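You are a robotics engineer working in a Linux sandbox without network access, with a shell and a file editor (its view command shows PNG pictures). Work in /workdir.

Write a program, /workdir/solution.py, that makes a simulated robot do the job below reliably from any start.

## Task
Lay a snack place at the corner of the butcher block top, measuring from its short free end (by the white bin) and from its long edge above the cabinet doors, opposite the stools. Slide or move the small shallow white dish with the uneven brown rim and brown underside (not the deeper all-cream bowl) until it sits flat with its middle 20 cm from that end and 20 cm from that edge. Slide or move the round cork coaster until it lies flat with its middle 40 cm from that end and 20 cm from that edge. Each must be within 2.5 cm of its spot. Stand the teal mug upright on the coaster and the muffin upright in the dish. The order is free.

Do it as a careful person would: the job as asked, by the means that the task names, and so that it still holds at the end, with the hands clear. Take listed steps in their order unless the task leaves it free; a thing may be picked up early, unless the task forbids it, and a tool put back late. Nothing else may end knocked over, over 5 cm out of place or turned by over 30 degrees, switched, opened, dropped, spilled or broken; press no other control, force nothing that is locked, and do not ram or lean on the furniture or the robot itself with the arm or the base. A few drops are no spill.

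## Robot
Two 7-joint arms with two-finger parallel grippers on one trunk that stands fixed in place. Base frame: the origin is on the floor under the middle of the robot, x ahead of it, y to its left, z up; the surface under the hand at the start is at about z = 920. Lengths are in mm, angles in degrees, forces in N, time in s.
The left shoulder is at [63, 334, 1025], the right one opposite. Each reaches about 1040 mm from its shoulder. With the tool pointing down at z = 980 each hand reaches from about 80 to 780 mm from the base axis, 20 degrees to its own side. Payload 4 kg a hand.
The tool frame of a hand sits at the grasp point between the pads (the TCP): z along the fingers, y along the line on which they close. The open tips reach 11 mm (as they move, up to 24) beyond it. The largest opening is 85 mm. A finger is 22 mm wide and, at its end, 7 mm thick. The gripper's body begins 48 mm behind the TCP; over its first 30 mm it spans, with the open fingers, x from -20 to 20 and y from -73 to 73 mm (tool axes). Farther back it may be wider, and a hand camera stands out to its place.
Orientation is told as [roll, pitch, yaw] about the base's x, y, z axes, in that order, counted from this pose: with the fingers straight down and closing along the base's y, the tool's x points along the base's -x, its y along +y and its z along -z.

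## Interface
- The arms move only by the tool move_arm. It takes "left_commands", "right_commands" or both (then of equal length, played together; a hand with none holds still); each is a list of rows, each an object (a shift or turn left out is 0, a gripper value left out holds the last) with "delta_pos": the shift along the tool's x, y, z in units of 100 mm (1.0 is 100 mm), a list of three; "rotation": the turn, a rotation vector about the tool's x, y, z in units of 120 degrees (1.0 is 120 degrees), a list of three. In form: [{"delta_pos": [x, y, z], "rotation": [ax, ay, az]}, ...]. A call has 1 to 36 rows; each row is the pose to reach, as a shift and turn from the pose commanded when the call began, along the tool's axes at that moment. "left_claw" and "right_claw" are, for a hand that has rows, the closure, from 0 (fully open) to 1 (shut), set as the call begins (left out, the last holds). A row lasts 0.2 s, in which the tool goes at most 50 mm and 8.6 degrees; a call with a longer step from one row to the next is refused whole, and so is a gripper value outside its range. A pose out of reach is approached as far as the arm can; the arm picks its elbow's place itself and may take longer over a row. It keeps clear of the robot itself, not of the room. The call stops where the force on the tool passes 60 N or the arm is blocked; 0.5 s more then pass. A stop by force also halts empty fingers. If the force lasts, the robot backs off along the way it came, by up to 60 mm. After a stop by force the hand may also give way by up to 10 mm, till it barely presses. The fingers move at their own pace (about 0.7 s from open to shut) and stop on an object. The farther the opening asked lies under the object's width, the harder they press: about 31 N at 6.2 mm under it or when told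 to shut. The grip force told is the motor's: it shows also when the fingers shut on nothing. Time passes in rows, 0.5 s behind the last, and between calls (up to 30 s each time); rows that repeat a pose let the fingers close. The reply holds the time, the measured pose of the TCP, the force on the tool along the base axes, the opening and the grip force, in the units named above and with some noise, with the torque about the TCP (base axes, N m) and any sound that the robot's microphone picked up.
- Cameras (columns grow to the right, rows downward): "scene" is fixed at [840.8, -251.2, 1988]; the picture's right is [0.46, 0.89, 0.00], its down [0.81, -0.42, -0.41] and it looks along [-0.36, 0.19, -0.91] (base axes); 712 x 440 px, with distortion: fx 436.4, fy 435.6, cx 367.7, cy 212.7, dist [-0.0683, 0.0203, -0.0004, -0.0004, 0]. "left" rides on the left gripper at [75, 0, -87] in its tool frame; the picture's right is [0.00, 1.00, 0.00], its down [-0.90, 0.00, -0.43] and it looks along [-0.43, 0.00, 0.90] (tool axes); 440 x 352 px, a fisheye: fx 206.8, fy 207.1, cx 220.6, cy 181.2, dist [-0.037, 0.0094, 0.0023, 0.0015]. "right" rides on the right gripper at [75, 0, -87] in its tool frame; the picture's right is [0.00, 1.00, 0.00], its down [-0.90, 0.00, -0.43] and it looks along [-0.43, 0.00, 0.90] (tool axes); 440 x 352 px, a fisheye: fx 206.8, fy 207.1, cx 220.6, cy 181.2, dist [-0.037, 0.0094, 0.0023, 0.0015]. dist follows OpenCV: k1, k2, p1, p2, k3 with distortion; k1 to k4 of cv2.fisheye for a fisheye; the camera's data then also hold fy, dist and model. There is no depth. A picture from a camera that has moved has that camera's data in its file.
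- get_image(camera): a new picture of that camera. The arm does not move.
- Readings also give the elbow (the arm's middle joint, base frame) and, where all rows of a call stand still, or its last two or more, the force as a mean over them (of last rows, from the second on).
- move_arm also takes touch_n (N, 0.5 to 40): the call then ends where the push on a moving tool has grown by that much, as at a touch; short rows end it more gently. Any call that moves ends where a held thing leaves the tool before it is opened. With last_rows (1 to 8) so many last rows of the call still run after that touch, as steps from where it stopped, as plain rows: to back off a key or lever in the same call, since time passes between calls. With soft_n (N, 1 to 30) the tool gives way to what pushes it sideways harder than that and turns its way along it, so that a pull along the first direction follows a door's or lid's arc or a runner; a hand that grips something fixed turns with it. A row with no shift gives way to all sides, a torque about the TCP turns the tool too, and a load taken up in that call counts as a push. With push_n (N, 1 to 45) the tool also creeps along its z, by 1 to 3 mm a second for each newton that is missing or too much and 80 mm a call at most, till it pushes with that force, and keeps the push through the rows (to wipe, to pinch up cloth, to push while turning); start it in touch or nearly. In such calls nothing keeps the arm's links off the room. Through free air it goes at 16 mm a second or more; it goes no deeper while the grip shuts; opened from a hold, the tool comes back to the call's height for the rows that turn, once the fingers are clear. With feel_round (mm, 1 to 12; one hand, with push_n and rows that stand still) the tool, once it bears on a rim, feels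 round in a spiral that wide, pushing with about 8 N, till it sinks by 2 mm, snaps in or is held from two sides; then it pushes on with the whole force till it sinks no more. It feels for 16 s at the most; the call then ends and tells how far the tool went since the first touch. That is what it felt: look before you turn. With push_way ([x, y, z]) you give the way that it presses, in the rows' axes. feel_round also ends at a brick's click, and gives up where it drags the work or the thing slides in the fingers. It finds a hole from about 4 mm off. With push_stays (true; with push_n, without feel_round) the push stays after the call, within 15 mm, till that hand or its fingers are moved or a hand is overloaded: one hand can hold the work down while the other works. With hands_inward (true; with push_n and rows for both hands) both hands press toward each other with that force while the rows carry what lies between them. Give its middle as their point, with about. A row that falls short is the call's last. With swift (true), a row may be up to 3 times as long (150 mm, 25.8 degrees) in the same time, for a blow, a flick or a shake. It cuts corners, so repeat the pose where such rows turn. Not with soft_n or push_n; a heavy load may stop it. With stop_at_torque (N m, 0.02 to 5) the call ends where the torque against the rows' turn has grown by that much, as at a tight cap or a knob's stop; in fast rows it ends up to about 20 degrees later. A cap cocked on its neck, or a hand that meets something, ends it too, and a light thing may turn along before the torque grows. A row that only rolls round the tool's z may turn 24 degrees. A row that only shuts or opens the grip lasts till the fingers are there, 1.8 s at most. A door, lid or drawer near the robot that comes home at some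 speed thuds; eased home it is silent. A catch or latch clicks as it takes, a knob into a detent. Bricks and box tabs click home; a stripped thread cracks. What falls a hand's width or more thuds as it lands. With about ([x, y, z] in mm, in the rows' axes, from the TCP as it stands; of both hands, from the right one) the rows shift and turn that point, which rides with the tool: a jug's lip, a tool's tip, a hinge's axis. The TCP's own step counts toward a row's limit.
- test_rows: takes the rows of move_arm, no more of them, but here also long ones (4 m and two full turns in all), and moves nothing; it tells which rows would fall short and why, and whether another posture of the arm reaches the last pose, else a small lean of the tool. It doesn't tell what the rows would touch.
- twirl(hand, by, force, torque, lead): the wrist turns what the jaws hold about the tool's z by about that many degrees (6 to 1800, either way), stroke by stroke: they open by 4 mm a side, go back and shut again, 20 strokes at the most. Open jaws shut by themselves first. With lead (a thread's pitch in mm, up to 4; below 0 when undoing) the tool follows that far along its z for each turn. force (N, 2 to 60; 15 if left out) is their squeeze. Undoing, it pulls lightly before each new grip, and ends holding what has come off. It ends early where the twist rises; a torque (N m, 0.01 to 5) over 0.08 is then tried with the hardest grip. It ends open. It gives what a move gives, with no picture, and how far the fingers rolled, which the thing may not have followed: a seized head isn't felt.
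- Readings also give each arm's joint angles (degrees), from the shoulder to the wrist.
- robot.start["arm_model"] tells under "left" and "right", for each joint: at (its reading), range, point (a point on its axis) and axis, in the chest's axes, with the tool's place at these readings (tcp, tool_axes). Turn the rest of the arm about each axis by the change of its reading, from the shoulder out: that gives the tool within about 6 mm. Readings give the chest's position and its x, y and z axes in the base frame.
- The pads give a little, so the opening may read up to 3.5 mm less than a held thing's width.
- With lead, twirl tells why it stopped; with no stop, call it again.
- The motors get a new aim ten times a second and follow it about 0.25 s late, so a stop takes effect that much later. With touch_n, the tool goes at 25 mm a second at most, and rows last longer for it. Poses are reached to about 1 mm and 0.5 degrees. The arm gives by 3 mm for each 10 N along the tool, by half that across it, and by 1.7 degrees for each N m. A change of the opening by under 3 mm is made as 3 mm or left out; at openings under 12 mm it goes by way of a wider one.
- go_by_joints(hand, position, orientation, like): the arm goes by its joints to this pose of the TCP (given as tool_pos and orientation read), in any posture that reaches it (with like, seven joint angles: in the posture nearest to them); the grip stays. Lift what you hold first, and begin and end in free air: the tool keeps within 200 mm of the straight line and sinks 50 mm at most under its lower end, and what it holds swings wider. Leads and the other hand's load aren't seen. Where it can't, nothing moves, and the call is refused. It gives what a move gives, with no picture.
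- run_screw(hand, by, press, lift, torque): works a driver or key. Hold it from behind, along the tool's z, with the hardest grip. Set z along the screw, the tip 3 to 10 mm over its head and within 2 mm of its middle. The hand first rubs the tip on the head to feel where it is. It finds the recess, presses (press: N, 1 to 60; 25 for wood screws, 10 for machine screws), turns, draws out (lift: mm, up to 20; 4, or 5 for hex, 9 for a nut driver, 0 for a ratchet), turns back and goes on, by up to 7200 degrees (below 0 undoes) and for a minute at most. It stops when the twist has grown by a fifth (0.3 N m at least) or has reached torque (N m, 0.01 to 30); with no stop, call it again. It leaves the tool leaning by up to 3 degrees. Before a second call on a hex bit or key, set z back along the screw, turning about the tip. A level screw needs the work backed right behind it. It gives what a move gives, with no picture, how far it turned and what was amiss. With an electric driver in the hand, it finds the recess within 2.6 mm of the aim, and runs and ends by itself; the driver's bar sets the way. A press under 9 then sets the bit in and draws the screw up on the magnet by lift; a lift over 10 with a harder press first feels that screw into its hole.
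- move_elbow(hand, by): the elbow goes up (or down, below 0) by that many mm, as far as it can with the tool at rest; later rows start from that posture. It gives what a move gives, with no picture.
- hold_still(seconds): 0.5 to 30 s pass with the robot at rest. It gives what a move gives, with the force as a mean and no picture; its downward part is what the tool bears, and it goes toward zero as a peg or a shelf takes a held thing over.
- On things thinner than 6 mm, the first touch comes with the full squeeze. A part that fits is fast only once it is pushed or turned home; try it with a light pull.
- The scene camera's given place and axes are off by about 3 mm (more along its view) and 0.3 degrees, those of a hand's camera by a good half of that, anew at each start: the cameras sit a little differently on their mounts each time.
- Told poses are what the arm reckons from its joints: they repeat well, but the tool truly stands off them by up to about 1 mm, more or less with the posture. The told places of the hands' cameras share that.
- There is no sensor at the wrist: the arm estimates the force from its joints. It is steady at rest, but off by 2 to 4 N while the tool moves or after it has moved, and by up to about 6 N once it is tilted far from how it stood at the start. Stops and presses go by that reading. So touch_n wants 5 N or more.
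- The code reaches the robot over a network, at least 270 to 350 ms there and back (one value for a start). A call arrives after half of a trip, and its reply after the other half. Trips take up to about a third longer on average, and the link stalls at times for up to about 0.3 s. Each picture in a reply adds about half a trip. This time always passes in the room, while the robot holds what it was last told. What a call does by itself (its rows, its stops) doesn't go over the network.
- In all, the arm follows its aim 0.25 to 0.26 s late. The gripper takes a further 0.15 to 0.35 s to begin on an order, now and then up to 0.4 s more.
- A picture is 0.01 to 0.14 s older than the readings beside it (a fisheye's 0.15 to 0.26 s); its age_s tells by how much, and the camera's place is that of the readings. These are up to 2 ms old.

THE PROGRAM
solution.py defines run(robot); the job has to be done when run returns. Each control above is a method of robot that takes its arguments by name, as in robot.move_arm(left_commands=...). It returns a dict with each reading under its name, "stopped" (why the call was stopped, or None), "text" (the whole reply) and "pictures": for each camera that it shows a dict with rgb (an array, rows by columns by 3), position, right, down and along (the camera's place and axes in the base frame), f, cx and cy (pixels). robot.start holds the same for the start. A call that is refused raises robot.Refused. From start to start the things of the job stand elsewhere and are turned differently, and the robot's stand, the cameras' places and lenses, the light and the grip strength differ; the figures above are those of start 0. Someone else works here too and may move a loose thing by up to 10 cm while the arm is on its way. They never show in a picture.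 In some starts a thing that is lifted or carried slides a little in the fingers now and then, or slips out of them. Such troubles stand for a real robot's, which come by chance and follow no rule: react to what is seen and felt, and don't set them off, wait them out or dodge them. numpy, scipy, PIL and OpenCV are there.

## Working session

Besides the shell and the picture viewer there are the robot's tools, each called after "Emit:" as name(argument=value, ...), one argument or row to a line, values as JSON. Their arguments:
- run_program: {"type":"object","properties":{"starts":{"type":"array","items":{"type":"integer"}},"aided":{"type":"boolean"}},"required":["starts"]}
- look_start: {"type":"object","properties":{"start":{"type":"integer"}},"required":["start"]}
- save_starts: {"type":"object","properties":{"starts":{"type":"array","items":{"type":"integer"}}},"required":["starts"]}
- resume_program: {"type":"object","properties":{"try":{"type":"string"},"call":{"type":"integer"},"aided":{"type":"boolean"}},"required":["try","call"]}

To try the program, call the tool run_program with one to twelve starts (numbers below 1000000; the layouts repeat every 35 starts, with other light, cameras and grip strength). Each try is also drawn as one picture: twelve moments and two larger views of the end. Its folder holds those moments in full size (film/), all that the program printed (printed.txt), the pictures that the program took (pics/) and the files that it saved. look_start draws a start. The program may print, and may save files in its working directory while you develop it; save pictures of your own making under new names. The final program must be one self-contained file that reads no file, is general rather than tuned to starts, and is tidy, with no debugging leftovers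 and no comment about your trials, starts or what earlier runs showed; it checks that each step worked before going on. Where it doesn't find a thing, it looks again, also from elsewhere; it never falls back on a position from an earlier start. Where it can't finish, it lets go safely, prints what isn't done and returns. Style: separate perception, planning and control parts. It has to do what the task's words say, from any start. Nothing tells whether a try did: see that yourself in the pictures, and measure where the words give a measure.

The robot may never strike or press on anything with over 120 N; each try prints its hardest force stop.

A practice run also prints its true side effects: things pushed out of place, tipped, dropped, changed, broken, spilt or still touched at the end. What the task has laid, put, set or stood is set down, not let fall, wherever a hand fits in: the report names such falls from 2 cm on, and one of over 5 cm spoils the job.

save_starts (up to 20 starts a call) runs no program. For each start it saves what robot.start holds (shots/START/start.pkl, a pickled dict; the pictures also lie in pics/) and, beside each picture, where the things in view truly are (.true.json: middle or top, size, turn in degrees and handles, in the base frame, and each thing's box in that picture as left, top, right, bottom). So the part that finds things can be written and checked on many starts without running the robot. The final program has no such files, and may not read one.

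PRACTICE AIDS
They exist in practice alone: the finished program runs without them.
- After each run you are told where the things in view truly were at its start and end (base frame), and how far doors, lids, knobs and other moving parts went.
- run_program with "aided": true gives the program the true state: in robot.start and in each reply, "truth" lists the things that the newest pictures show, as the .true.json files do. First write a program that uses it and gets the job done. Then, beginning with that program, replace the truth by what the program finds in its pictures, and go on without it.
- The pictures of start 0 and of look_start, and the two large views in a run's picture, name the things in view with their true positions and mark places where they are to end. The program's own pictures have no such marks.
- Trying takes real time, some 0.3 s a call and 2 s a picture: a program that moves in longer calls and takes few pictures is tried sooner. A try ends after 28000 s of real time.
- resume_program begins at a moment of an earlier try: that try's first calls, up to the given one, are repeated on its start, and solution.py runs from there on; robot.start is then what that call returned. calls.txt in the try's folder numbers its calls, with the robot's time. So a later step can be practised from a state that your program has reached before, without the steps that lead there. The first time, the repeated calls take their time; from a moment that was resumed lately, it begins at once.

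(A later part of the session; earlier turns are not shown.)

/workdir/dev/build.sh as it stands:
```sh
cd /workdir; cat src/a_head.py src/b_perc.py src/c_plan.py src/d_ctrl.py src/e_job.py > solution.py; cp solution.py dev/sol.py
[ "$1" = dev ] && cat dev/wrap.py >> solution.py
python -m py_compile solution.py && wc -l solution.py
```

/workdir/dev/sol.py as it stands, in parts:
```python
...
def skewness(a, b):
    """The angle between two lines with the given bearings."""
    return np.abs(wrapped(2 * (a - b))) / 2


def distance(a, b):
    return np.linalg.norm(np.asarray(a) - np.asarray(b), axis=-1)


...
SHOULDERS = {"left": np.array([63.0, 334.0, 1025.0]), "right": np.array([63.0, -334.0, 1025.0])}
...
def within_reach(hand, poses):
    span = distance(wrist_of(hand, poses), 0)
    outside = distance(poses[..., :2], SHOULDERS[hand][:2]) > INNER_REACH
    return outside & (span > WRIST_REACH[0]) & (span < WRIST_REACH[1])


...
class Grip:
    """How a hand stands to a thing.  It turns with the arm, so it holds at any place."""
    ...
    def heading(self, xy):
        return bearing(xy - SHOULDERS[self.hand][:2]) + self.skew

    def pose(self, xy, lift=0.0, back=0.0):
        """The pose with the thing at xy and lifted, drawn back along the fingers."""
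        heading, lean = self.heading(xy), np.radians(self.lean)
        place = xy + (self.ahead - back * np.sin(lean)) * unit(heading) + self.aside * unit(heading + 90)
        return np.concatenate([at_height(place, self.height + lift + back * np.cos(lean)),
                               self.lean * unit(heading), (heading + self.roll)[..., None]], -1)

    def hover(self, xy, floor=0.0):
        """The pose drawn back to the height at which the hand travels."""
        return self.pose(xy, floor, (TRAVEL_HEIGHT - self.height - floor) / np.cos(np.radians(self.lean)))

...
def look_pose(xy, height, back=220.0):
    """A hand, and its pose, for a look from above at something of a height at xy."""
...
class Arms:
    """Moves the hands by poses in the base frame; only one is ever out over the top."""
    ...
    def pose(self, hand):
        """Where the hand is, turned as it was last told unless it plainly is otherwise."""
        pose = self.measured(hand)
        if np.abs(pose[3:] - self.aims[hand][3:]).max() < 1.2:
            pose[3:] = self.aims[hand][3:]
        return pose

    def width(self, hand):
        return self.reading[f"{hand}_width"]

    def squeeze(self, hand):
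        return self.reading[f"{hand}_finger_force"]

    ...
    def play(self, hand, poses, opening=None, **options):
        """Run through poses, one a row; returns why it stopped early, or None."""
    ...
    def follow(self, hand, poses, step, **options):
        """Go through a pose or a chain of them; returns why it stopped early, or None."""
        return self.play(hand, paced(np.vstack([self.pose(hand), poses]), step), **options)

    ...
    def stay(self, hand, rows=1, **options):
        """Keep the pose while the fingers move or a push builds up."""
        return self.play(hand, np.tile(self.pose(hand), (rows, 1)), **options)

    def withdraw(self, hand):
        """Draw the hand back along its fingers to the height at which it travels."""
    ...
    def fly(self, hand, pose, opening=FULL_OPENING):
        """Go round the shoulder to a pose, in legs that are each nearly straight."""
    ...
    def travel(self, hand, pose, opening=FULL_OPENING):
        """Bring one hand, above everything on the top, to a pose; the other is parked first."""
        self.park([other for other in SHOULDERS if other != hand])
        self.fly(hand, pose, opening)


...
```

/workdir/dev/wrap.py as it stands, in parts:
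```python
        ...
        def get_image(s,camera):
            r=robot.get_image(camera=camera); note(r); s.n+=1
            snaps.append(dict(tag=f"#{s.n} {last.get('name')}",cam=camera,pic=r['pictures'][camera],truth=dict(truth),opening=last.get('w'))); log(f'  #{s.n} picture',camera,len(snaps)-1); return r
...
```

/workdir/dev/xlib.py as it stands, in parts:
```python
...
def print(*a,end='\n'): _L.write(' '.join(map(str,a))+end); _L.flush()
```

```bash
cd /workdir && cat > dev/e9.py <<'EOF'

def run(robot):
    a=Arms(robot); hand='right'; np.set_printoptions(suppress=True,precision=1); p0=a.pose(hand)
    def st(): return f"{a.width(hand)}/{a.squeeze(hand)}/{a.reading['right_tool_pos'][2]-p0[2]:.0f}{'!' if a.reading['stopped'] else ''}"
    for rep in range(8):
        out=[]
        for o in (77,74,71,68,64.7):
            a.play(hand,p0[None],opening=o); out.append(st())
        a.stay(hand,2); out.append(st())
        a.play(hand,p0[None],opening=85)
        print(' '.join(out))
    a.withdraw(hand)
EOF
cp dev/sol.py solution.py; cat dev/e9.py >> solution.py
```

```text
(no output)
```

Emit:
resume_program(
  try="023_start2",
  call=55,
  aided=true,
)

```text
start 2: the program ran to its end; ended at 202 s after 57 calls; force stops 0; side effects: muffin broken; picture: runs/025_start2/film.png
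truly, at the start (base frame, mm): game dish middle [518.0, 254.0, 941.0], turned 133.0 degrees; butcher block top top [780.0, -170.0, 920.0], turned 90.0 degrees; coaster middle [660.0, -150.0, 923.0], turned 90.0 degrees; mug middle [493.0, -252.0, 968.0], turned -76.0 degrees; muffin middle [806.0, 4.0, 957.0], turned -156.0 degrees; sponge middle [610.0, -240.0, 934.0]
truly, at the end (base frame, mm): game dish middle [474.0, 359.0, 941.0], turned 145.0 degrees; butcher block top top [780.0, -170.0, 920.0], turned 90.0 degrees; coaster middle [660.0, -150.0, 923.0], turned 90.0 degrees; mug middle [493.0, -252.0, 968.0], turned -76.0 degrees; muffin middle [815.0, 14.0, 957.0], turned -147.0 degrees; sponge middle [610.0, -240.0, 934.0]; spoon middle [721.0, -340.0, 923.0], turned 98.0 degrees; placemat middle [1075.0, 95.0, 921.0], its own corners [[1245.0, -156.0, 922.0], [1250.0, 343.0, 922.0], [905.0, 346.0, 922.0], [900.0, -153.0, 922.0]], 100% lying open
77.7/0.7/1 73.1/1.7/0 70.8/2.3/-0 75.7/16.5/-0! 64.7/8.2/0! 66.1/1.3/-1!
77.1/0.0/-0 73.9/0.1/0 71.3/0.6/0 66.7/2.3/1 64.7/2.4/-0 65.2/2.8/-0
77.1/0.1/-0 74.5/0.0/-0 69.9/0.6/1 60.9/1.8/2 63.2/4.4/1 63.2/3.7/1
76.8/0.1/-0 73.9/0.0/0 71.3/0.7/0 66.7/2.2/1 64.7/3.4/0 64.7/2.7/-0
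77.1/0.1/-0 74.5/0.0/1 71.6/0.6/0! 67.3/1.3/1 65.2/3.0/0 65.2/2.5/-0
77.1/0.1/-0 74.5/0.0/-0 71.3/0.2/0! 60.9/7.0/2 63.5/3.5/-0 63.5/3.2/-2
77.1/0.1/1 74.5/0.1/-0 71.6/0.3/-0 67.3/2.3/0 64.7/2.8/-0 64.7/2.9/-0
77.1/0.1/-0 74.5/0.0/-0 71.6/0.8/1 67.3/2.7/1 64.7/2.2/-0 64.7/2.3/-0
```

```bash
cd /workdir && bash dev/build.sh >/dev/null && cat > dev/a8.py <<'EOF'
import json,glob,sys,numpy as np
rows=[]
for f in sorted(glob.glob('runs/01[234]_start*/trials.jsonl')):
    s=f.split('/')[1]
    for k,l in enumerate(open(f)):
        v=json.loads(l); v['s']=s; v['k']=k; v['rel']=(v['yaw0']-v['heading'])%180
        v['chat']=v['shut']['f']>7.8 or bool(v['shut']['stop']) or bool(v.get('shut2',v['shut'])['stop']) or v['shut']['w']<v['open']-1.2
        rows.append(v)
print(len(rows),np.mean([v['chat'] for v in rows]))
def tab(key,edges,R=rows):
    print(key,' '.join(f"[{a},{b}):{sum(v['chat'] for v in R if a<=v[key]<b)}/{sum(1 for v in R if a<=v[key]<b)}" for a,b in zip(edges,edges[1:])))
tab('rel',list(range(0,181,10))); tab('depth',[-16,-12,-8,-4,0,4,8,12,20]); tab('lean',[0,10,20,30,40,50,60]); tab('open',[58,60,62,63,64,65,66,68]); tab('ex',[-4,-2,-1,0,1,2,4])
for v in rows: v['aey']=abs(v['ey'])
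tab('aey',[0,.5,1,1.5,2,3])
for s in sorted(set(v['s'] for v in rows)): print(s[:3]+s[9:],''.join('X' if v['chat'] else '.' for v in rows if v['s']==s),end=' | ')
print()
for v in rows:
    if v['chat']: print(v['s'][9:],v['k'],*[round(v[k],1) for k in('rel','depth','lean','ex','ey','open')],'|',v['shut']['w'],v['shut']['f'],round(v['shut']['p'][2]-v['in']['p'][2],1),'|',v.get('shut2',v['shut'])['w'],v.get('shut2',v['shut'])['f'])
EOF
python dev/a8.py
```

```text
264 0.2916666666666667
rel [0,10):3/7 [10,20):1/5 [20,30):3/9 [30,40):4/6 [40,50):6/19 [50,60):3/9 [60,70):6/21 [70,80):5/33 [80,90):4/18 [90,100):8/25 [100,110):7/18 [110,120):6/15 [120,130):3/14 [130,140):5/15 [140,150):4/13 [150,160):2/11 [160,170):4/16 [170,180):3/10
depth [-16,-12):10/32 [-12,-8):11/36 [-8,-4):21/70 [-4,0):14/44 [0,4):11/46 [4,8):10/36 [8,12):0/0 [12,20):0/0
lean [0,10):5/17 [10,20):13/38 [20,30):16/59 [30,40):22/83 [40,50):13/38 [50,60):8/29
open [58,60):0/0 [60,62):24/74 [62,63):17/49 [63,64):12/51 [64,65):13/45 [65,66):11/41 [66,68):0/4
ex [-4,-2):14/31 [-2,-1):10/47 [-1,0):15/53 [0,1):17/45 [1,2):16/52 [2,4):5/36
aey [0,0.5):21/68 [0.5,1):16/57 [1,1.5):21/65 [1.5,2):19/74 [2,3):0/0
0131 XX.XX.XXX.XXXX.X..X.XX | 01310 ...... | 01312 X..X..X....X...X | 01314 .......... | 01320 X...X..X.X..XXXXX..... | 01324 XX | 01326 .................X.... | 01327 ......X......X.X.....X | 01330 ....... | 01334 ......X.X......X..X... | 0138 .X. | 0139 X...X...X.. | 0140 X..XX..X..XX.. | 0141 XXX..... | 01420 .X.X | 01422 ...X.X...X.XX. | 01438 ... | 01441 ...... | 01447 X....X | 0145 .X | 01451 .X...X.....XXX | 01458 .XX..X.....XXX | 01465 ...XX.....X... | 
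1 0 119.3 2.0 29.4 0.5 1.6 62.5 | 62.3 11.0 2.1 | 64.2 9.5
1 1 139.7 2.5 30.0 -2.2 1.3 64.1 | 62.7 22.8 3.2 | 65.4 7.5
1 3 56.1 -1.5 28.6 2.7 -1.5 61.1 | 67.6 18.5 1.4 | 62.7 4.5
1 4 131.4 -0.4 25.3 -0.8 -0.9 61.6 | 62.7 2.0 1.0 | 62.7 2.0
1 6 101.9 -2.4 30.4 1.7 0.9 61.8 | 62.3 7.7 -0.6 | 61.9 5.5
1 7 106.9 -3.0 24.9 -2.7 1.8 60.3 | 60.4 9.3 0.7 | 59.3 4.0
1 8 129.4 0.9 31.3 -1.0 -1.0 60.6 | 61.2 1.8 -0.1 | 61.6 2.2
1 10 45.2 7.6 31.9 -1.5 -0.1 63.3 | 65.4 8.2 2.7 | 70.3 15.1
1 11 117.5 -4.4 37.2 0.3 0.8 63.6 | 65.0 0.9 1.0 | 65.0 0.5
1 12 31.5 -5.0 32.3 1.0 -1.7 62.9 | 61.9 15.8 2.9 | 63.8 6.7
1 13 73.3 4.3 22.7 1.9 -0.7 63.3 | 61.6 4.0 2.4 | 61.6 3.0
1 15 49.9 2.8 27.6 -0.5 1.6 65.6 | 66.9 0.8 -0.7 | 66.9 1.4
1 18 27.6 -2.2 39.0 -2.3 -0.1 61.4 | 60.0 4.8 2.2 | 60.0 4.3
1 20 100.4 0.6 33.1 3.0 0.8 60.7 | 59.3 4.9 2.5 | 59.3 4.3
1 21 57.8 1.9 36.1 3.0 -1.1 61.1 | 61.2 8.8 1.1 | 62.3 3.2
12 0 39.0 7.8 7.7 0.9 -1.9 61.6 | 64.0 4.9 3.1 | 71.6 0.1
12 3 29.9 -0.1 23.6 1.2 -0.5 65.5 | 66.3 1.7 2.3 | 66.0 0.8
12 6 5.3 5.9 28.4 0.4 1.7 65.8 | 66.7 1.1 1.7 | 70.0 2.4
12 11 112.2 7.1 25.2 0.3 0.8 61.6 | 61.1 7.3 3.7 | 66.7 13.6
12 15 23.3 -5.0 15.1 -0.9 -0.4 64.2 | 65.3 1.9 3.0 | 64.7 1.0
20 0 69.5 2.2 15.1 1.0 -0.0 65.5 | 63.6 4.5 1.9 | 63.6 4.5
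20 4 15.0 -2.0 10.2 -2.6 1.9 61.1 | 60.5 17.7 3.6 | 62.0 1.1
20 7 106.5 -2.2 18.4 0.2 -0.2 65.0 | 66.0 4.3 0.3 | 65.6 1.9
20 9 43.1 -6.4 7.5 1.1 1.3 61.1 | 60.1 7.9 3.5 | 60.1 6.7
20 12 101.3 4.8 12.5 -1.7 -1.7 63.0 | 62.7 8.3 3.4 | 64.5 2.8
20 13 111.2 8.0 13.4 1.2 1.1 60.3 | 60.7 1.8 -1.6 | 60.7 1.6
20 14 49.3 0.3 21.9 -0.8 -0.1 65.9 | 64.5 3.7 3.0 | 64.0 1.8
20 15 83.7 5.7 30.7 -2.5 1.8 62.0 | 55.2 10.7 4.8 | 63.1 1.7
20 16 97.0 -3.5 38.4 -2.3 -0.2 62.5 | 63.1 2.7 -0.2 | 62.7 1.6
24 0 176.2 -0.8 10.9 -2.7 -1.0 65.7 | 67.1 2.5 1.9 | 75.9 0.2
24 1 37.5 -4.7 25.0 1.6 -0.2 62.8 | 65.1 4.8 1.8 | 64.5 1.9
26 17 160.3 5.4 30.8 2.1 -1.1 61.0 | 64.5 7.9 5.5 | 63.9 7.2
27 6 146.6 -1.8 39.2 0.2 0.3 61.5 | 64.1 8.0 4.0 | 64.1 7.3
27 13 145.8 4.6 6.8 1.4 0.2 61.8 | 64.7 8.5 3.3 | 64.7 7.1
27 15 142.4 -6.4 5.0 1.5 0.8 60.0 | 63.2 10.4 5.3 | 63.2 7.9
27 21 156.4 -6.7 16.1 -2.6 1.1 61.6 | 64.4 8.4 4.1 | 64.4 6.6
34 6 39.7 2.2 31.8 -0.1 -0.9 64.1 | 63.8 5.3 1.9 | 69.2 10.8
34 8 55.3 -0.8 12.0 -2.2 -0.1 64.5 | 67.6 4.6 3.6 | 65.7 1.6
34 15 49.1 -0.7 28.1 1.3 -1.3 61.4 | 64.2 6.1 2.4 | 63.8 3.6
34 18 72.4 -3.5 17.7 -1.2 -1.5 65.8 | 67.3 5.5 0.9 | 68.0 4.1
8 1 135.0 -5.2 23.2 -0.9 0.7 62.7 | 65.2 8.3 3.3 | 64.4 6.6
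9 0 42.1 1.7 29.8 -1.0 1.8 64.5 | 74.5 0.0 0.7 | 65.5 2.3
9 4 3.7 3.5 31.3 0.6 0.2 64.8 | 65.9 2.7 1.7 | 65.9 2.2
9 8 7.7 -6.5 39.0 -2.8 -1.4 64.9 | 65.9 2.7 1.0 | 65.9 1.6
0 0 65.9 -11.8 49.4 -1.0 0.2 62.7 | 62.9 10.3 2.1 | 64.0 2.2
0 3 133.0 -13.0 52.2 -0.3 -1.5 64.6 | 64.8 1.9 -0.1 | 65.1 1.6
0 4 73.1 -15.3 49.9 0.3 -1.3 62.7 | 72.4 0.0 -2.3 | 63.2 3.3
0 7 66.0 -14.3 39.8 -2.1 -0.3 63.1 | 64.5 4.1 1.7 | 64.0 2.2
0 10 65.3 -6.3 55.0 0.8 -0.3 62.0 | 62.1 15.7 1.0 | 68.9 13.1
0 11 80.8 -16.0 46.8 -0.6 1.8 63.6 | 64.0 1.4 2.0 | 64.0 0.7
1 0 98.8 -6.2 25.1 -2.1 -1.9 63.0 | 63.1 8.0 1.9 | 62.3 6.3
1 1 76.2 -14.5 29.2 0.3 0.6 61.7 | 71.4 0.0 0.3 | 60.8 4.6
1 2 131.1 -6.0 38.7 1.9 0.8 64.7 | 60.4 16.6 3.6 | 65.7 1.5
20 1 98.6 -6.4 31.4 1.6 -1.2 63.6 | 64.9 2.5 -1.4 | 64.9 1.2
20 3 177.1 -11.7 32.0 1.8 -1.1 63.3 | 63.6 7.5 4.0 | 64.0 2.2
22 3 102.4 -9.3 47.2 -2.5 1.5 63.5 | 64.0 10.5 3.5 | 67.7 11.8
22 5 97.8 -7.9 54.5 2.0 1.8 62.5 | 64.4 3.3 3.5 | 64.0 5.7
22 9 89.9 -11.7 51.1 0.3 -1.3 63.6 | 59.9 17.7 1.8 | 64.4 1.6
22 11 110.2 -7.2 50.7 -1.2 2.0 64.4 | 64.8 1.3 -0.9 | 64.8 1.0
22 12 94.7 -11.7 51.7 -0.9 1.9 61.6 | 57.0 15.3 1.1 | 62.9 2.0
47 0 165.7 -13.0 5.8 -1.3 0.4 65.1 | 66.7 3.7 6.6 | 66.0 3.3
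47 5 172.2 -8.5 17.4 -0.7 -1.0 65.7 | 66.5 3.4 1.7 | 66.0 2.5
5 1 169.0 -11.4 19.1 -1.1 -0.8 63.5 | 64.8 5.4 6.6 | 64.4 3.1
51 1 123.3 -7.4 41.9 0.1 1.9 62.6 | 63.6 3.4 1.3 | 71.7 5.9
51 5 122.1 -6.8 42.2 -1.2 -0.3 62.9 | 64.3 9.8 2.4 | 70.4 14.5
51 11 146.8 -5.3 47.0 -2.2 -0.9 65.7 | 69.4 6.2 1.8 | 70.4 0.8
51 12 87.5 -7.9 43.2 -0.4 -0.3 62.9 | 59.5 11.9 2.2 | 66.0 10.0
51 13 97.0 -11.9 46.0 1.8 1.4 63.0 | 63.6 6.5 1.3 | 67.3 0.4
58 1 74.0 -13.5 46.6 -1.7 0.8 62.5 | 64.0 8.1 2.5 | 64.4 6.0
58 2 90.6 -5.2 51.6 1.9 -1.1 63.0 | 64.8 3.3 2.9 | 72.8 1.0
58 5 119.8 -8.2 41.2 -1.7 0.4 61.6 | 63.6 8.9 4.2 | 70.5 8.7
58 11 98.4 -15.4 50.0 -1.5 0.6 64.3 | 63.6 17.9 3.0 | 68.4 9.0
58 12 101.5 -9.8 38.8 0.3 -1.7 61.6 | 62.9 3.3 -3.5 | 62.9 2.2
58 13 69.8 -6.6 39.1 2.0 0.2 61.7 | 63.3 1.1 -1.3 | 68.0 12.0
65 3 165.2 -14.2 51.6 -0.1 -1.3 64.4 | 65.5 10.6 3.5 | 66.8 10.3
65 4 68.5 -10.3 18.2 1.1 -0.1 64.0 | 65.5 3.9 4.6 | 65.2 8.4
65 10 159.6 -15.1 43.7 0.9 1.8 65.6 | 65.2 2.9 4.6 | 65.2 2.5
```

```bash
cd /workdir && cat > dev/e10.py <<'EOF'

import json
def run(robot):
    a=Arms(robot); out=open('trials.jsonl','w')
    rng=np.random.default_rng(int(abs(robot.start['left_tool_pos'][0]*1000+robot.start['right_tool_pos'][1]*77))+SEED)
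    T={}
    def tr(r=None):
        t=(r or a.reading).get('truth')
        for th in ((t['things'] if isinstance(t,dict) else t) if t else []): T[th['name']]=th
        return T['muffin']
    m=tr(); xy=np.array(m['centre'][:2])
    hand=min(SHOULDERS,key=lambda h:distance(xy,SHOULDERS[h][:2]))
    a.travel(hand,look_pose(xy,48)[1]); tr(robot.get_image(camera=hand))
    def st():
        m=tr(); return dict(w=a.width(hand),f=a.squeeze(hand),F=a.reading[hand+'_wrist_force'],p=a.reading[hand+'_tool_pos'],c=m['centre'],tilt=m['tilt'],yaw=m['yaw'],stop=(a.reading['stopped'] or '')[:70])
    g=None
    for k in range(N):
        m=tr(); xy=np.array(m['centre'][:2])
        if m['tilt']>30: print('toppled at',k); break
        if k%6==0:
            want=RELS[(k//6+int(xy[0]))%len(RELS)]; opts=[]
            for lean in range(12,61,6):
                for skew in range(-70,71,4):
                    c=Grip(hand,50,lean,skew)
                    if within_reach(hand,np.array([c.pose(xy),c.pose(xy,15),c.pose(xy,0,60)])).all():
                        opts.append(((lean/20)**2+(skewness(m['yaw']-c.heading(xy),want)/5)**2,lean,skew))
            if not opts: print('unreachable'); break
            if g is not None: a.follow(hand,g.pose(xy,0,60),30)
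            first=g is None; g=Grip(hand,50,*min(opts)[1:])
            if first: a.fly(hand,g.hover(xy))
            a.follow(hand,g.pose(xy,0,60),30); m=tr(); xy=np.array(m['centre'][:2])
        v=dict(var=str(rng.choice(VARS)),lean=g.lean,ex=float(rng.uniform(-2,2)),ey=float(rng.uniform(-2,2)),heading=float(g.heading(xy)),yaw0=m['yaw'],m0=m['centre'])
        rel=(v['yaw0']-v['heading'])%180; o=64.7 if skewness(rel,158)<20 else 62.3
        h=replace(g,ahead=v['ex'],aside=v['ey'])
        a.follow(hand,h.pose(xy,0,-4 if v['var']=='fly' else 0),14,opening=85); v['in']=st()
        if v['var']=='base': a.play(hand,h.pose(xy)[None],opening=o)
        if v['var']=='back': a.play(hand,np.array([h.pose(xy),h.pose(xy,0,3)]),opening=o)
        if v['var']=='fly': a.play(hand,np.array([h.pose(xy,z,-4) for z in (0,1.5,3,4.5,6,7.5,9)]),opening=o)
        if v['var']=='light': o+=3.5; a.play(hand,h.pose(xy)[None],opening=o)
        v['open']=o; v['shut']=st()
        a.stay(hand,2); v['shut2']=st()
        if v['var']=='fly': a.follow(hand,h.pose(xy,4,-4),5)
        a.stay(hand,opening=85); v['end']=st()
        out.write(json.dumps(v,default=float)+'\n'); out.flush()
    print(T['muffin']); a.withdraw(hand)
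SEED=1; N=36; RELS=(158,78); VARS=('base','back','fly','light')
EOF
cp dev/sol.py solution.py; cat dev/e10.py >> solution.py
cat > dev/a10.py <<'EOF'
import json,glob,sys,numpy as np
rows=[]
for f in sorted(glob.glob(f'runs/{sys.argv[1]}_start*/trials.jsonl')):
    for k,l in enumerate(open(f)):
        v=json.loads(l); v['s']=f.split('start')[1].split('/')[0]; v['k']=k; v['rel']=(v['yaw0']-v['heading'])%180
        v['peak']=max(v['shut']['f'],v['shut2']['f'])
        v['chat']=v['peak']>7.8 or bool(v['shut']['stop']) or bool(v['shut2']['stop']) or v['shut']['w']<v['open']-1.2 or abs(v['shut']['w']-v['shut2']['w'])>2
        v['bad']=v['peak']>10 or min(v['shut']['w'],v['shut2']['w'])<v['open']-2.5
        rows.append(v)
def line(tag,R):
    if R: print(tag,len(R),'chat',sum(v['chat'] for v in R),'bad',sum(v['bad'] for v in R),'f',np.percentile([v['shut2']['f'] for v in R],[10,50,90]).round(1),'dz',np.median([v['shut']['p'][2]-v['in']['p'][2] for v in R]).round(1))
for var in sorted(set(v['var'] for v in rows)): line(var,[v for v in rows if v['var']==var])
for a in range(0,180,10): line(f'rel{a}',[v for v in rows if a<=v['rel']<a+10])
for a in range(12,61,12): line(f'lean{a}',[v for v in rows if a<=v['lean']<a+12])
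for s in sorted(set(v['s'] for v in rows)): print(s,''.join((v['var'][0].upper() if v['bad'] else v['var'][0]) if v['chat'] else '.' for v in rows if v['s']==s))
EOF
```

```text
(no output)
```

Emit:
run_program(
  starts=[2,1,0,20,22,58,12,27,51,19],
  aided=true,
)

```text
start 2: the program ran to its end; ended at 305 s after 178 calls; force stops 0; side effects: none; picture: runs/026_start2/film.png
truly, at the start (base frame, mm): game dish middle [518.0, 254.0, 941.0], turned 133.0 degrees; butcher block top top [780.0, -170.0, 920.0], turned 90.0 degrees; coaster middle [660.0, -150.0, 923.0], turned 90.0 degrees; mug middle [493.0, -252.0, 968.0], turned -76.0 degrees; muffin middle [806.0, 4.0, 957.0], turned -156.0 degrees; sponge middle [610.0, -240.0, 934.0]
truly, at the end (base frame, mm): game dish middle [518.0, 254.0, 941.0], turned 133.0 degrees; butcher block top top [780.0, -170.0, 920.0], turned 90.0 degrees; coaster middle [660.0, -150.0, 923.0], turned 90.0 degrees; mug middle [493.0, -252.0, 968.0], turned -76.0 degrees; muffin middle [859.0, 6.0, 957.0], turned -144.0 degrees; sponge middle [610.0, -240.0, 934.0]; spoon middle [721.0, -340.0, 923.0], turned 98.0 degrees; jerky pouch middle [415.0, -1005.0, 1020.0], turned -180.0 degrees; placemat middle [1075.0, 95.0, 921.0], its own corners [[1245.0, -156.0, 922.0], [1250.0, 343.0, 922.0], [905.0, 346.0, 922.0], [900.0, -153.0, 922.0]], 100% lying open; wooden catch-all bowl middle [415.0, -1050.0, 970.0], turned 90.0 degrees; bowl middle [700.0, -480.0, 951.0], turned 90.0 degrees
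{'name': 'muffin', 'centre': [859.0, 6.0, 957.0], 'size': [75.0, 75.0, 75.0], 'yaw': -144.0, 'tilt': 0, 'foot_top_z': [920.0, 995.0]}

start 1: the program ran to its end; ended at 293 s after 176 calls; force stops 0; side effects: muffin broken; picture: runs/026_start1/film.png
truly, at the start (base frame, mm): game dish middle [496.0, 84.0, 941.0], turned 5.0 degrees; butcher block top top [780.0, -270.0, 920.0], turned 90.0 degrees; coaster middle [660.0, -250.0, 923.0], turned 90.0 degrees; mug middle [305.0, -419.0, 968.0], turned 85.0 degrees; muffin middle [814.0, -309.0, 957.0], turned 100.0 degrees; sponge middle [610.0, -340.0, 934.0]
truly, at the end (base frame, mm): game dish middle [496.0, 84.0, 941.0], turned 5.0 degrees; butcher block top top [780.0, -270.0, 920.0], turned 90.0 degrees; coaster middle [660.0, -250.0, 923.0], turned 90.0 degrees; mug middle [305.0, -419.0, 968.0], turned 85.0 degrees; muffin middle [819.0, -322.0, 957.0], turned 127.0 degrees; sponge middle [610.0, -340.0, 934.0]; spoon middle [721.0, -440.0, 923.0], turned 98.0 degrees; bowl middle [700.0, -580.0, 951.0], turned 90.0 degrees; salt jar cap middle [830.0, -650.0, 1008.0], turned 130.0 degrees; salt jar middle [830.0, -650.0, 966.0], turned 130.0 degrees; pepper jar cap middle [825.0, -720.0, 1008.0], turned 150.0 degrees; pepper jar middle [825.0, -720.0, 966.0], turned 150.0 degrees; placemat middle [1075.0, -5.0, 921.0], its own corners [[1245.0, -256.0, 922.0], [1250.0, 244.0, 922.0], [905.0, 247.0, 922.0], [900.0, -253.0, 922.0]], 100% lying open
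{'name': 'muffin', 'centre': [819.0, -322.0, 957.0], 'size': [75.0, 75.0, 75.0], 'yaw': 127.0, 'tilt': 0, 'foot_top_z': [920.0, 995.0]}

start 0: the program ran to its end; ended at 275 s after 173 calls; force stops 0; side effects: muffin broken; picture: runs/026_start0/film.png
truly, at the start (base frame, mm): game dish middle [678.0, 55.0, 941.0], turned -5.0 degrees; butcher block top top [780.0, -220.0, 920.0], turned 90.0 degrees; coaster middle [660.0, -200.0, 923.0], turned 90.0 degrees; mug middle [519.0, -432.0, 968.0], turned 166.0 degrees; muffin middle [774.0, -134.0, 957.0], turned 104.0 degrees; sponge middle [610.0, -290.0, 934.0]
truly, at the end (base frame, mm): game dish middle [678.0, 55.0, 941.0], turned -5.0 degrees; butcher block top top [780.0, -220.0, 920.0], turned 90.0 degrees; coaster middle [660.0, -200.0, 923.0], turned 90.0 degrees; mug middle [519.0, -432.0, 968.0], turned 166.0 degrees; muffin middle [783.0, -152.0, 957.0], turned 113.0 degrees; sponge middle [610.0, -290.0, 934.0]; spoon middle [721.0, -390.0, 923.0], turned 98.0 degrees; placemat middle [1075.0, 45.0, 921.0], its own corners [[1245.0, -206.0, 922.0], [1250.0, 294.0, 922.0], [905.0, 297.0, 922.0], [900.0, -203.0, 922.0]], 100% lying open
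{'name': 'muffin', 'centre': [783.0, -152.0, 957.0], 'size': [75.0, 75.0, 75.0], 'yaw': 113.0, 'tilt': 0, 'foot_top_z': [920.0, 995.0]}

start 20: the program ran to its end; ended at 272 s after 173 calls; force stops 0; side effects: muffin broken; picture: runs/026_start20/film.png
truly, at the start (base frame, mm): game dish middle [484.0, 65.0, 941.0], turned 128.0 degrees; butcher block top top [680.0, -220.0, 920.0], turned 90.0 degrees; coaster middle [560.0, -200.0, 923.0], turned 90.0 degrees; mug middle [327.0, -383.0, 968.0], turned -159.0 degrees; muffin middle [705.0, -186.0, 957.0], turned 63.0 degrees; sponge middle [510.0, -290.0, 934.0]; spoon middle [621.0, -390.0, 923.0], turned 98.0 degrees; bowl middle [600.0, -530.0, 951.0], turned 90.0 degrees
truly, at the end (base frame, mm): game dish middle [484.0, 65.0, 941.0], turned 128.0 degrees; butcher block top top [680.0, -220.0, 920.0], turned 90.0 degrees; coaster middle [560.0, -200.0, 923.0], turned 90.0 degrees; mug middle [327.0, -383.0, 968.0], turned -159.0 degrees; muffin middle [664.0, -222.0, 957.0], turned 71.0 degrees; sponge middle [510.0, -290.0, 934.0]; spoon middle [621.0, -390.0, 923.0], turned 98.0 degrees; bowl middle [600.0, -530.0, 951.0], turned 90.0 degrees; salt jar cap middle [730.0, -600.0, 1008.0], turned 130.0 degrees; salt jar middle [730.0, -600.0, 966.0], turned 130.0 degrees; placemat middle [975.0, 45.0, 921.0], its own corners [[1145.0, -206.0, 922.0], [1150.0, 294.0, 922.0], [805.0, 297.0, 922.0], [800.0, -203.0, 922.0]], 100% lying open
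{'name': 'muffin', 'centre': [664.0, -222.0, 957.0], 'size': [75.0, 75.0, 75.0], 'yaw': 71.0, 'tilt': 0, 'foot_top_z': [920.0, 995.0]}

start 22: the program ran to its end; ended at 308 s after 175 calls; force stops 0; side effects: none; picture: runs/026_start22/film.png
truly, at the start (base frame, mm): game dish middle [554.0, 18.0, 941.0], turned -8.0 degrees; butcher block top top [830.0, -220.0, 920.0], turned 90.0 degrees; coaster middle [710.0, -200.0, 923.0], turned 90.0 degrees; mug middle [520.0, -152.0, 968.0], turned -52.0 degrees; muffin middle [906.0, 17.0, 957.0], turned 95.0 degrees; sponge middle [660.0, -290.0, 934.0]
truly, at the end (base frame, mm): game dish middle [554.0, 18.0, 941.0], turned -8.0 degrees; butcher block top top [830.0, -220.0, 920.0], turned 90.0 degrees; coaster middle [710.0, -200.0, 923.0], turned 90.0 degrees; mug middle [520.0, -152.0, 968.0], turned -52.0 degrees; muffin middle [949.0, -16.0, 960.0], turned 80.0 degrees; placemat middle [1125.0, 45.0, 921.0], its own corners [[1295.0, -206.0, 922.0], [1300.0, 293.0, 922.0], [955.0, 296.0, 922.0], [950.0, -203.0, 922.0]], 100% lying open
{'name': 'muffin', 'centre': [949.0, -16.0, 960.0], 'size': [75.0, 75.0, 75.0], 'yaw': 80.0, 'tilt': 9, 'foot_top_z': [917.0, 1004.0]}

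start 58: the program ran to its end; ended at 282 s after 171 calls; force stops 0; side effects: none; picture: runs/026_start58/film.png
truly, at the start (base frame, mm): game dish middle [448.0, 193.0, 941.0], turned 37.0 degrees; butcher block top top [780.0, -220.0, 920.0], turned 90.0 degrees; coaster middle [660.0, -200.0, 923.0], turned 90.0 degrees; mug middle [341.0, -408.0, 968.0], turned 1.0 degrees; muffin middle [885.0, -276.0, 957.0], turned -99.0 degrees; sponge middle [610.0, -290.0, 934.0]
truly, at the end (base frame, mm): game dish middle [448.0, 193.0, 941.0], turned 37.0 degrees; butcher block top top [780.0, -220.0, 920.0], turned 90.0 degrees; coaster middle [660.0, -200.0, 923.0], turned 90.0 degrees; mug middle [341.0, -408.0, 968.0], turned 1.0 degrees; muffin middle [915.0, -292.0, 957.0], turned -108.0 degrees; spoon middle [721.0, -390.0, 923.0], turned 98.0 degrees; sponge middle [610.0, -290.0, 934.0]; bowl middle [700.0, -530.0, 951.0], turned 90.0 degrees; salt jar cap middle [830.0, -600.0, 1008.0], turned 130.0 degrees; salt jar middle [830.0, -600.0, 966.0], turned 130.0 degrees; pepper jar cap middle [825.0, -670.0, 1008.0], turned 150.0 degrees; pepper jar middle [825.0, -670.0, 966.0], turned 150.0 degrees; placemat middle [1075.0, 45.0, 921.0], its own corners [[1245.0, -206.0, 922.0], [1250.0, 294.0, 922.0], [905.0, 297.0, 922.0], [900.0, -203.0, 922.0]], 100% lying open
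{'name': 'muffin', 'centre': [915.0, -292.0, 957.0], 'size': [75.0, 75.0, 75.0], 'yaw': -108.0, 'tilt': 0, 'foot_top_z': [920.0, 995.0]}

start 12: the program ran to its end; ended at 278 s after 173 calls; force stops 0; side effects: none; picture: runs/026_start12/film.png
truly, at the start (base frame, mm): game dish middle [584.0, -68.0, 941.0], turned -166.0 degrees; butcher block top top [780.0, -270.0, 920.0], turned 90.0 degrees; coaster middle [660.0, -250.0, 923.0], turned 90.0 degrees; mug middle [458.0, -242.0, 968.0], turned -108.0 degrees; muffin middle [688.0, 94.0, 957.0], turned -14.0 degrees; sponge middle [610.0, -340.0, 934.0]
truly, at the end (base frame, mm): game dish middle [584.0, -68.0, 941.0], turned -166.0 degrees; butcher block top top [780.0, -270.0, 920.0], turned 90.0 degrees; coaster middle [660.0, -250.0, 923.0], turned 90.0 degrees; mug middle [458.0, -242.0, 968.0], turned -108.0 degrees; muffin middle [699.0, 76.0, 957.0], turned 10.0 degrees; placemat middle [1075.0, -5.0, 921.0], its own corners [[1245.0, -256.0, 922.0], [1250.0, 243.0, 922.0], [905.0, 246.0, 922.0], [900.0, -253.0, 922.0]], 100% lying open; sponge middle [610.0, -340.0, 934.0]
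{'name': 'muffin', 'centre': [699.0, 76.0, 957.0], 'size': [75.0, 75.0, 75.0], 'yaw': 10.0, 'tilt': 0, 'foot_top_z': [920.0, 995.0]}

start 27: the program ran to its end; ended at 287 s after 176 calls; force stops 0; side effects: none; picture: runs/026_start27/film.png
truly, at the start (base frame, mm): game dish middle [689.0, 32.0, 941.0], turned 164.0 degrees; butcher block top top [830.0, -270.0, 920.0], turned 90.0 degrees; coaster middle [710.0, -250.0, 923.0], turned 90.0 degrees; mug middle [530.0, -374.0, 968.0], turned -169.0 degrees; muffin middle [617.0, -125.0, 957.0], turned -60.0 degrees; sponge middle [660.0, -340.0, 934.0]
truly, at the end (base frame, mm): game dish middle [689.0, 32.0, 941.0], turned 164.0 degrees; butcher block top top [830.0, -270.0, 920.0], turned 90.0 degrees; coaster middle [710.0, -250.0, 923.0], turned 90.0 degrees; mug middle [530.0, -374.0, 968.0], turned -169.0 degrees; muffin middle [636.0, -121.0, 957.0], turned -39.0 degrees; sponge middle [660.0, -340.0, 934.0]; spoon middle [771.0, -440.0, 923.0], turned 98.0 degrees
{'name': 'muffin', 'centre': [636.0, -121.0, 957.0], 'size': [75.0, 75.0, 75.0], 'yaw': -39.0, 'tilt': 0, 'foot_top_z': [920.0, 995.0]}

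start 51: the program ran to its end; ended at 301 s after 175 calls; force stops 0; side effects: none; picture: runs/026_start51/film.png
truly, at the start (base frame, mm): game dish middle [461.0, 193.0, 941.0], turned -158.0 degrees; butcher block top top [780.0, -220.0, 920.0], turned 90.0 degrees; coaster middle [660.0, -200.0, 923.0], turned 90.0 degrees; mug middle [485.0, -418.0, 968.0], turned 86.0 degrees; muffin middle [844.0, 63.0, 957.0], turned 106.0 degrees; sponge middle [610.0, -290.0, 934.0]; spoon middle [721.0, -390.0, 923.0], turned 98.0 degrees
truly, at the end (base frame, mm): game dish middle [461.0, 193.0, 941.0], turned -158.0 degrees; butcher block top top [780.0, -220.0, 920.0], turned 90.0 degrees; coaster middle [660.0, -200.0, 923.0], turned 90.0 degrees; mug middle [485.0, -418.0, 968.0], turned 86.0 degrees; muffin middle [879.0, 58.0, 957.0], turned 149.0 degrees; placemat middle [1075.0, 45.0, 921.0], its own corners [[1245.0, -206.0, 922.0], [1250.0, 293.0, 922.0], [905.0, 296.0, 922.0], [900.0, -203.0, 922.0]], 100% lying open
{'name': 'muffin', 'centre': [879.0, 58.0, 957.0], 'size': [75.0, 75.0, 75.0], 'yaw': 149.0, 'tilt': 0, 'foot_top_z': [920.0, 995.0]}

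start 19: the program ran to its end; ended at 276 s after 175 calls; force stops 0; side effects: muffin broken; picture: runs/026_start19/film.png
truly, at the start (base frame, mm): game dish middle [642.0, 87.0, 941.0], turned 96.0 degrees; butcher block top top [780.0, -270.0, 920.0], turned 90.0 degrees; coaster middle [660.0, -250.0, 923.0], turned 90.0 degrees; mug middle [413.0, -458.0, 968.0], turned 9.0 degrees; muffin middle [847.0, -18.0, 957.0], turned -64.0 degrees; sponge middle [610.0, -340.0, 934.0]; spoon middle [721.0, -440.0, 923.0], turned 98.0 degrees
truly, at the end (base frame, mm): game dish middle [642.0, 87.0, 941.0], turned 96.0 degrees; butcher block top top [780.0, -270.0, 920.0], turned 90.0 degrees; coaster middle [660.0, -250.0, 923.0], turned 90.0 degrees; mug middle [413.0, -458.0, 968.0], turned 9.0 degrees; muffin middle [885.0, -2.0, 957.0], turned -61.0 degrees; placemat middle [1075.0, -5.0, 921.0], its own corners [[1245.0, -256.0, 922.0], [1250.0, 243.0, 922.0], [905.0, 246.0, 922.0], [900.0, -253.0, 922.0]], 100% lying open; sponge middle [610.0, -340.0, 934.0]; spoon middle [721.0, -440.0, 923.0], turned 98.0 degrees
{'name': 'muffin', 'centre': [885.0, -2.0, 958.0], 'size': [75.0, 75.0, 75.0], 'yaw': -61.0, 'tilt': 0, 'foot_top_z': [920.0, 995.0]}
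```

```bash
cd /workdir && bash dev/build.sh >/dev/null; python dev/a10.py 026; cat >> dev/a10.py <<'EOF'
if len(sys.argv)>2:
  for v in rows:
    if v['bad']: print(v['s'],v['k'],v['var'],*[round(v[k],1) for k in('rel','lean','ex','ey','open')],'|',v['shut']['w'],v['shut']['f'],round(v['shut']['p'][2]-v['in']['p'][2],1),'|',v['shut2']['w'],v['shut2']['f'],'|',np.array(v['end']['c'])-v['m0'],v['end']['yaw']-v['yaw0'])
EOF
python dev/a10.py 026 x | sed -n '/^[0-9]* [0-9]* [a-z]/p'
```

```text
back 82 chat 32 bad 14 f [1.9 3.5 7.4] dz 3.0
base 91 chat 29 bad 11 f [2.1 3.8 5.5] dz 2.0
fly 105 chat 33 bad 9 f [1.8 2.9 4.3] dz 9.2
light 82 chat 32 bad 3 f [0.8 2.  3.1] dz 0.9
rel0 1 chat 1 bad 0 f [1.6 1.6 1.6] dz -0.8
rel10 16 chat 4 bad 1 f [0.6 1.9 3.3] dz 1.5
rel20 2 chat 1 bad 0 f [0.4 0.9 1.4] dz 4.4
rel70 101 chat 31 bad 6 f [1.3 3.  4.5] dz 2.6
rel80 52 chat 10 bad 2 f [1.5 3.  4.1] dz 2.1
rel90 3 chat 1 bad 1 f [2.1 2.4 9. ] dz 1.1
rel110 3 chat 0 bad 0 f [2.5 3.1 3.3] dz 1.3
rel120 9 chat 1 bad 1 f [1.5 2.2 4.5] dz 1.0
rel130 16 chat 6 bad 0 f [1.5 2.8 4. ] dz 1.3
rel140 20 chat 11 bad 4 f [ 1.9  3.6 13.5] dz 2.7
rel150 80 chat 36 bad 13 f [1.7 3.8 5.5] dz 3.2
rel160 43 chat 16 bad 7 f [2.1 3.2 7.7] dz 3.2
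rel170 14 chat 8 bad 2 f [1.8 2.6 6.9] dz 3.3
lean12 114 chat 37 bad 5 f [1.3 3.  4.7] dz 3.1
lean24 48 chat 21 bad 6 f [2.  3.2 4.5] dz 2.9
lean36 114 chat 47 bad 19 f [1.8 3.3 7.8] dz 2.7
lean48 18 chat 5 bad 0 f [1.4 2.6 3.8] dz 4.4
lean60 66 chat 16 bad 7 f [1.6 2.5 4.4] dz 1.7
0 BfBb.b....Lf.......B....BBff..Bffbl.
1 BBBb.BfF...fFF...blBbBbf.b...b.fbb..
12 ......l..l.....b....................
19 .l.B........l.bb.lFFblf....l.bbl....
2 ....fllBl..l................b.l..bf.
20 .b......B..bfbbb.bBf.f..l.bb..f..fbl
22 BB.......l.....l.............l.B....
27 .L.f.........ll.ll...Bb.f...b.l.lf.l
51 l......bffBb..F...b....BF.B.bbFf.FBB
58 ..........................b..L.....l
0 0 back 154.3 42 1.7 0.3 64.7 | 60.5 15.3 5.2 | 65.6 2.7 | [1. 0. 0.] 0.0
0 2 back 154.5 42 -0.5 -0.4 64.7 | 59.9 13.7 3.4 | 65.9 8.4 | [ 2. -2.  0.] 0.0
0 10 light 82.7 18 -0.1 1.0 65.8 | 64.8 15.9 1.6 | 67.2 1.5 | [-1.  1.  0.] 0.0
0 19 base 155.0 36 -0.4 0.0 64.7 | 64.5 12.2 2.1 | 66.7 7.7 | [0. 0. 0.] 0.0
0 24 back 155.0 36 -0.3 0.8 64.7 | 63.7 22.4 4.5 | 65.6 1.5 | [0. 1. 0.] 0.0
0 25 base 155.0 36 1.6 1.0 64.7 | 64.0 14.2 2.2 | 65.6 2.8 | [2. 0. 0.] 1.0
0 30 base 158.4 36 1.4 -0.3 64.7 | 64.0 16.1 2.8 | 65.6 1.6 | [-1.  1.  0.] 1.0
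1 0 back 156.1 36 1.6 -1.8 64.7 | 74.5 17.8 3.1 | 75.2 5.5 | [-1. -3.  0.] 1.0
1 1 back 157.3 36 0.8 -1.5 64.7 | 65.4 9.4 3.2 | 69.2 12.9 | [ 0. -2.  0.] 1.0
1 2 base 158.5 36 1.6 0.1 64.7 | 66.5 12.4 -0.4 | 68.4 1.0 | [ 0. -2.  0.] 1.0
1 5 base 161.9 36 -1.8 0.1 64.7 | 63.1 21.4 2.7 | 65.0 3.2 | [ 1. -1.  0.] 1.0
1 7 fly 161.1 30 1.9 2.0 64.7 | 66.1 7.6 6.4 | 66.5 10.2 | [ 1. -1.  0.] 2.0
1 12 fly 77.5 24 0.9 1.6 62.3 | 69.5 18.1 9.7 | 63.1 1.2 | [0. 3. 0.] 3.0
1 13 fly 80.3 24 -0.0 -0.1 62.3 | 65.0 11.2 9.8 | 61.6 3.2 | [1. 2. 0.] 1.0
1 19 back 158.0 24 -1.3 0.6 64.7 | 61.2 18.4 3.1 | 65.4 5.1 | [1. 0. 0.] 0.0
1 21 back 158.9 24 -1.6 0.5 64.7 | 66.5 15.5 2.4 | 62.7 4.2 | [0. 0. 0.] 0.0
19 3 base 77.9 36 -0.7 0.5 62.3 | 62.8 10.1 2.6 | 70.3 16.0 | [1. 1. 0.] 1.0
19 18 fly 147.5 60 1.8 0.3 64.7 | 67.2 16.0 11.3 | 64.0 3.9 | [ 7. -2.  0.] 1.0
19 19 fly 148.8 60 0.4 -1.4 64.7 | 68.8 11.7 9.1 | 71.5 13.3 | [ 5. -3.  0.] -2.0
2 7 base 74.9 30 -1.3 -1.8 62.3 | 70.5 15.2 -0.3 | 64.1 3.3 | [-1. -2.  0.] 0.0
20 8 back 164.3 12 -0.5 -1.5 64.7 | 62.5 25.4 7.8 | 63.6 3.1 | [ 2. -1.  0.] 1.0
20 18 base 76.4 12 -1.0 1.5 62.3 | 57.6 19.7 3.1 | 62.7 1.1 | [1. 2. 0.] 1.0
22 0 base 149.6 60 -1.6 -0.3 64.7 | 64.4 7.6 2.6 | 64.8 19.2 | [ 4. -4.  0.] -1.0
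22 1 base 148.8 60 0.4 -0.6 64.7 | 66.2 3.8 3.3 | 73.6 15.2 | [ 1. -3.  0.] 0.0
22 31 base 128.1 60 -0.1 0.2 62.3 | 58.1 17.5 0.6 | 71.8 0.1 | [ 1. -3.  0.] -2.0
27 1 light 78.4 12 1.3 -0.8 65.8 | 67.3 2.7 0.3 | 66.1 10.2 | [ 1. -1.  0.] 0.0
27 21 back 79.2 12 -0.8 1.2 62.3 | 63.2 9.7 2.0 | 56.0 10.9 | [-1.  1.  0.] 0.0
51 10 back 163.4 36 1.0 0.7 64.7 | 65.6 2.8 3.2 | 72.8 14.7 | [2. 0. 0.] 0.0
51 14 fly 90.1 60 -2.0 0.9 62.3 | 72.4 0.2 9.8 | 58.5 10.6 | [8. 6. 0.] 1.0
51 23 back 161.6 36 -0.4 0.7 64.7 | 62.9 15.3 1.5 | 68.3 7.6 | [ 1. -1.  0.] 1.0
51 24 fly 158.6 36 0.7 0.6 64.7 | 68.7 9.1 11.0 | 68.3 13.7 | [ 3. -1.  0.] 3.0
51 26 back 162.5 36 -0.7 1.7 64.7 | 65.6 2.0 0.6 | 72.1 13.3 | [1. 1. 0.] 1.0
51 30 fly 157.6 36 0.7 -1.6 64.7 | 70.7 11.5 8.8 | 66.3 2.9 | [-1. -1.  0.] 3.0
51 33 fly 165.6 36 -0.9 -1.3 64.7 | 71.1 13.0 9.7 | 66.0 3.3 | [ 0. -1.  0.] 5.0
51 34 back 170.7 36 1.0 -0.5 64.7 | 67.7 5.0 3.2 | 71.1 12.4 | [0. 0. 0.] 2.0
51 35 back 172.7 36 0.6 0.1 64.7 | 61.5 13.3 2.4 | 66.6 7.8 | [0. 0. 0.] 1.0
58 29 light 16.4 60 0.8 -0.0 65.8 | 59.7 9.5 0.3 | 66.9 0.7 | [1. 1. 0.] 0.0
```

```bash
cd /workdir && cat > dev/a11.py <<'EOF'
import json,glob,sys,numpy as np,cv2
rows=[]
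for f in sorted(glob.glob('runs/0*_start*/trials.jsonl')):
    for k,l in enumerate(open(f)):
        v=json.loads(l)
        if 'shut2' not in v: continue
        v['s']=f.split('/')[1]; v['rel']=(v['yaw0']-v['heading'])%360
        v['peak']=max(v['shut']['f'],v['shut2']['f'])
        v['chat']=v['peak']>9 or bool(v['shut']['stop']) or bool(v['shut2']['stop']) or v['shut']['w']<v['open']-1.2 or abs(v['shut']['w']-v['shut2']['w'])>2
        v['bad']=v['peak']>10.5 or min(v['shut']['w'],v['shut2']['w'])<v['open']-2.5
        rows.append(v)
print(len(rows))
print('rel   '+''.join(f'lean{b:<10d}' for b in (0,20,33,46)))
for a in range(0,360,10):
    cells=[]
    for b,c in ((0,20),(20,33),(33,46),(46,61)):
        R=[v for v in rows if a<=v['rel']<a+10 and b<=v['lean']<c]
        cells.append(f"{sum(v['bad'] for v in R)}/{sum(v['chat'] for v in R)}/{len(R)}" if R else '-')
    print(f'{a:3d}   '+''.join(f'{c:<14s}' for c in cells))
EOF
python dev/a11.py
```

```text
624
rel   lean0         lean20        lean33        lean46        
  0   -             0/1/2         0/0/2         -             
 10   1/1/1         0/0/2         -             -             
 20   0/1/2         0/1/2         0/1/3         -             
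 30   0/1/1         1/1/2         -             -             
 40   0/0/5         1/3/6         0/0/2         -             
 50   -             1/1/1         0/1/3         -             
 60   0/1/2         1/1/1         0/1/3         1/2/3         
 70   1/5/14        1/4/11        0/0/6         0/1/9         
 80   1/3/11        2/4/11        1/1/3         1/4/21        
 90   0/0/3         0/1/4         0/2/2         2/3/9         
100   0/2/4         0/2/3         0/1/1         1/1/3         
110   0/1/1         1/1/3         0/1/3         0/1/4         
120   -             0/1/4         1/2/4         1/1/8         
130   0/3/5         1/2/3         1/1/2         0/2/7         
140   0/4/7         -             0/0/1         2/4/10        
150   -             2/9/12        11/27/50      -             
160   -             0/3/7         5/10/16       1/1/1         
170   0/1/1         -             2/2/2         0/1/5         
180   -             0/1/2         0/1/1         0/1/1         
190   -             -             0/0/2         1/4/16        
200   -             0/0/1         0/0/1         0/1/2         
210   -             1/2/3         -             -             
220   0/0/1         0/2/4         0/0/1         -             
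230   0/1/2         0/0/2         0/0/1         -             
240   0/1/1         0/0/8         1/1/2         0/0/1         
250   1/13/29       1/4/17        1/8/45        0/1/3         
260   0/0/5         0/0/8         0/2/9         0/0/2         
270   0/0/1         0/0/3         0/0/1         1/2/5         
280   0/0/3         0/0/1         0/1/3         -             
290   -             1/1/3         0/1/1         0/0/3         
300   0/0/3         0/1/1         -             0/0/3         
310   0/0/2         0/0/6         -             0/2/6         
320   0/1/5         0/0/1         0/0/3         2/5/6         
330   0/2/25        0/0/3         0/0/1         -             
340   1/5/27        0/0/5         0/0/1         0/0/2         
350   0/6/8         0/1/3         0/0/3         0/0/2         
```

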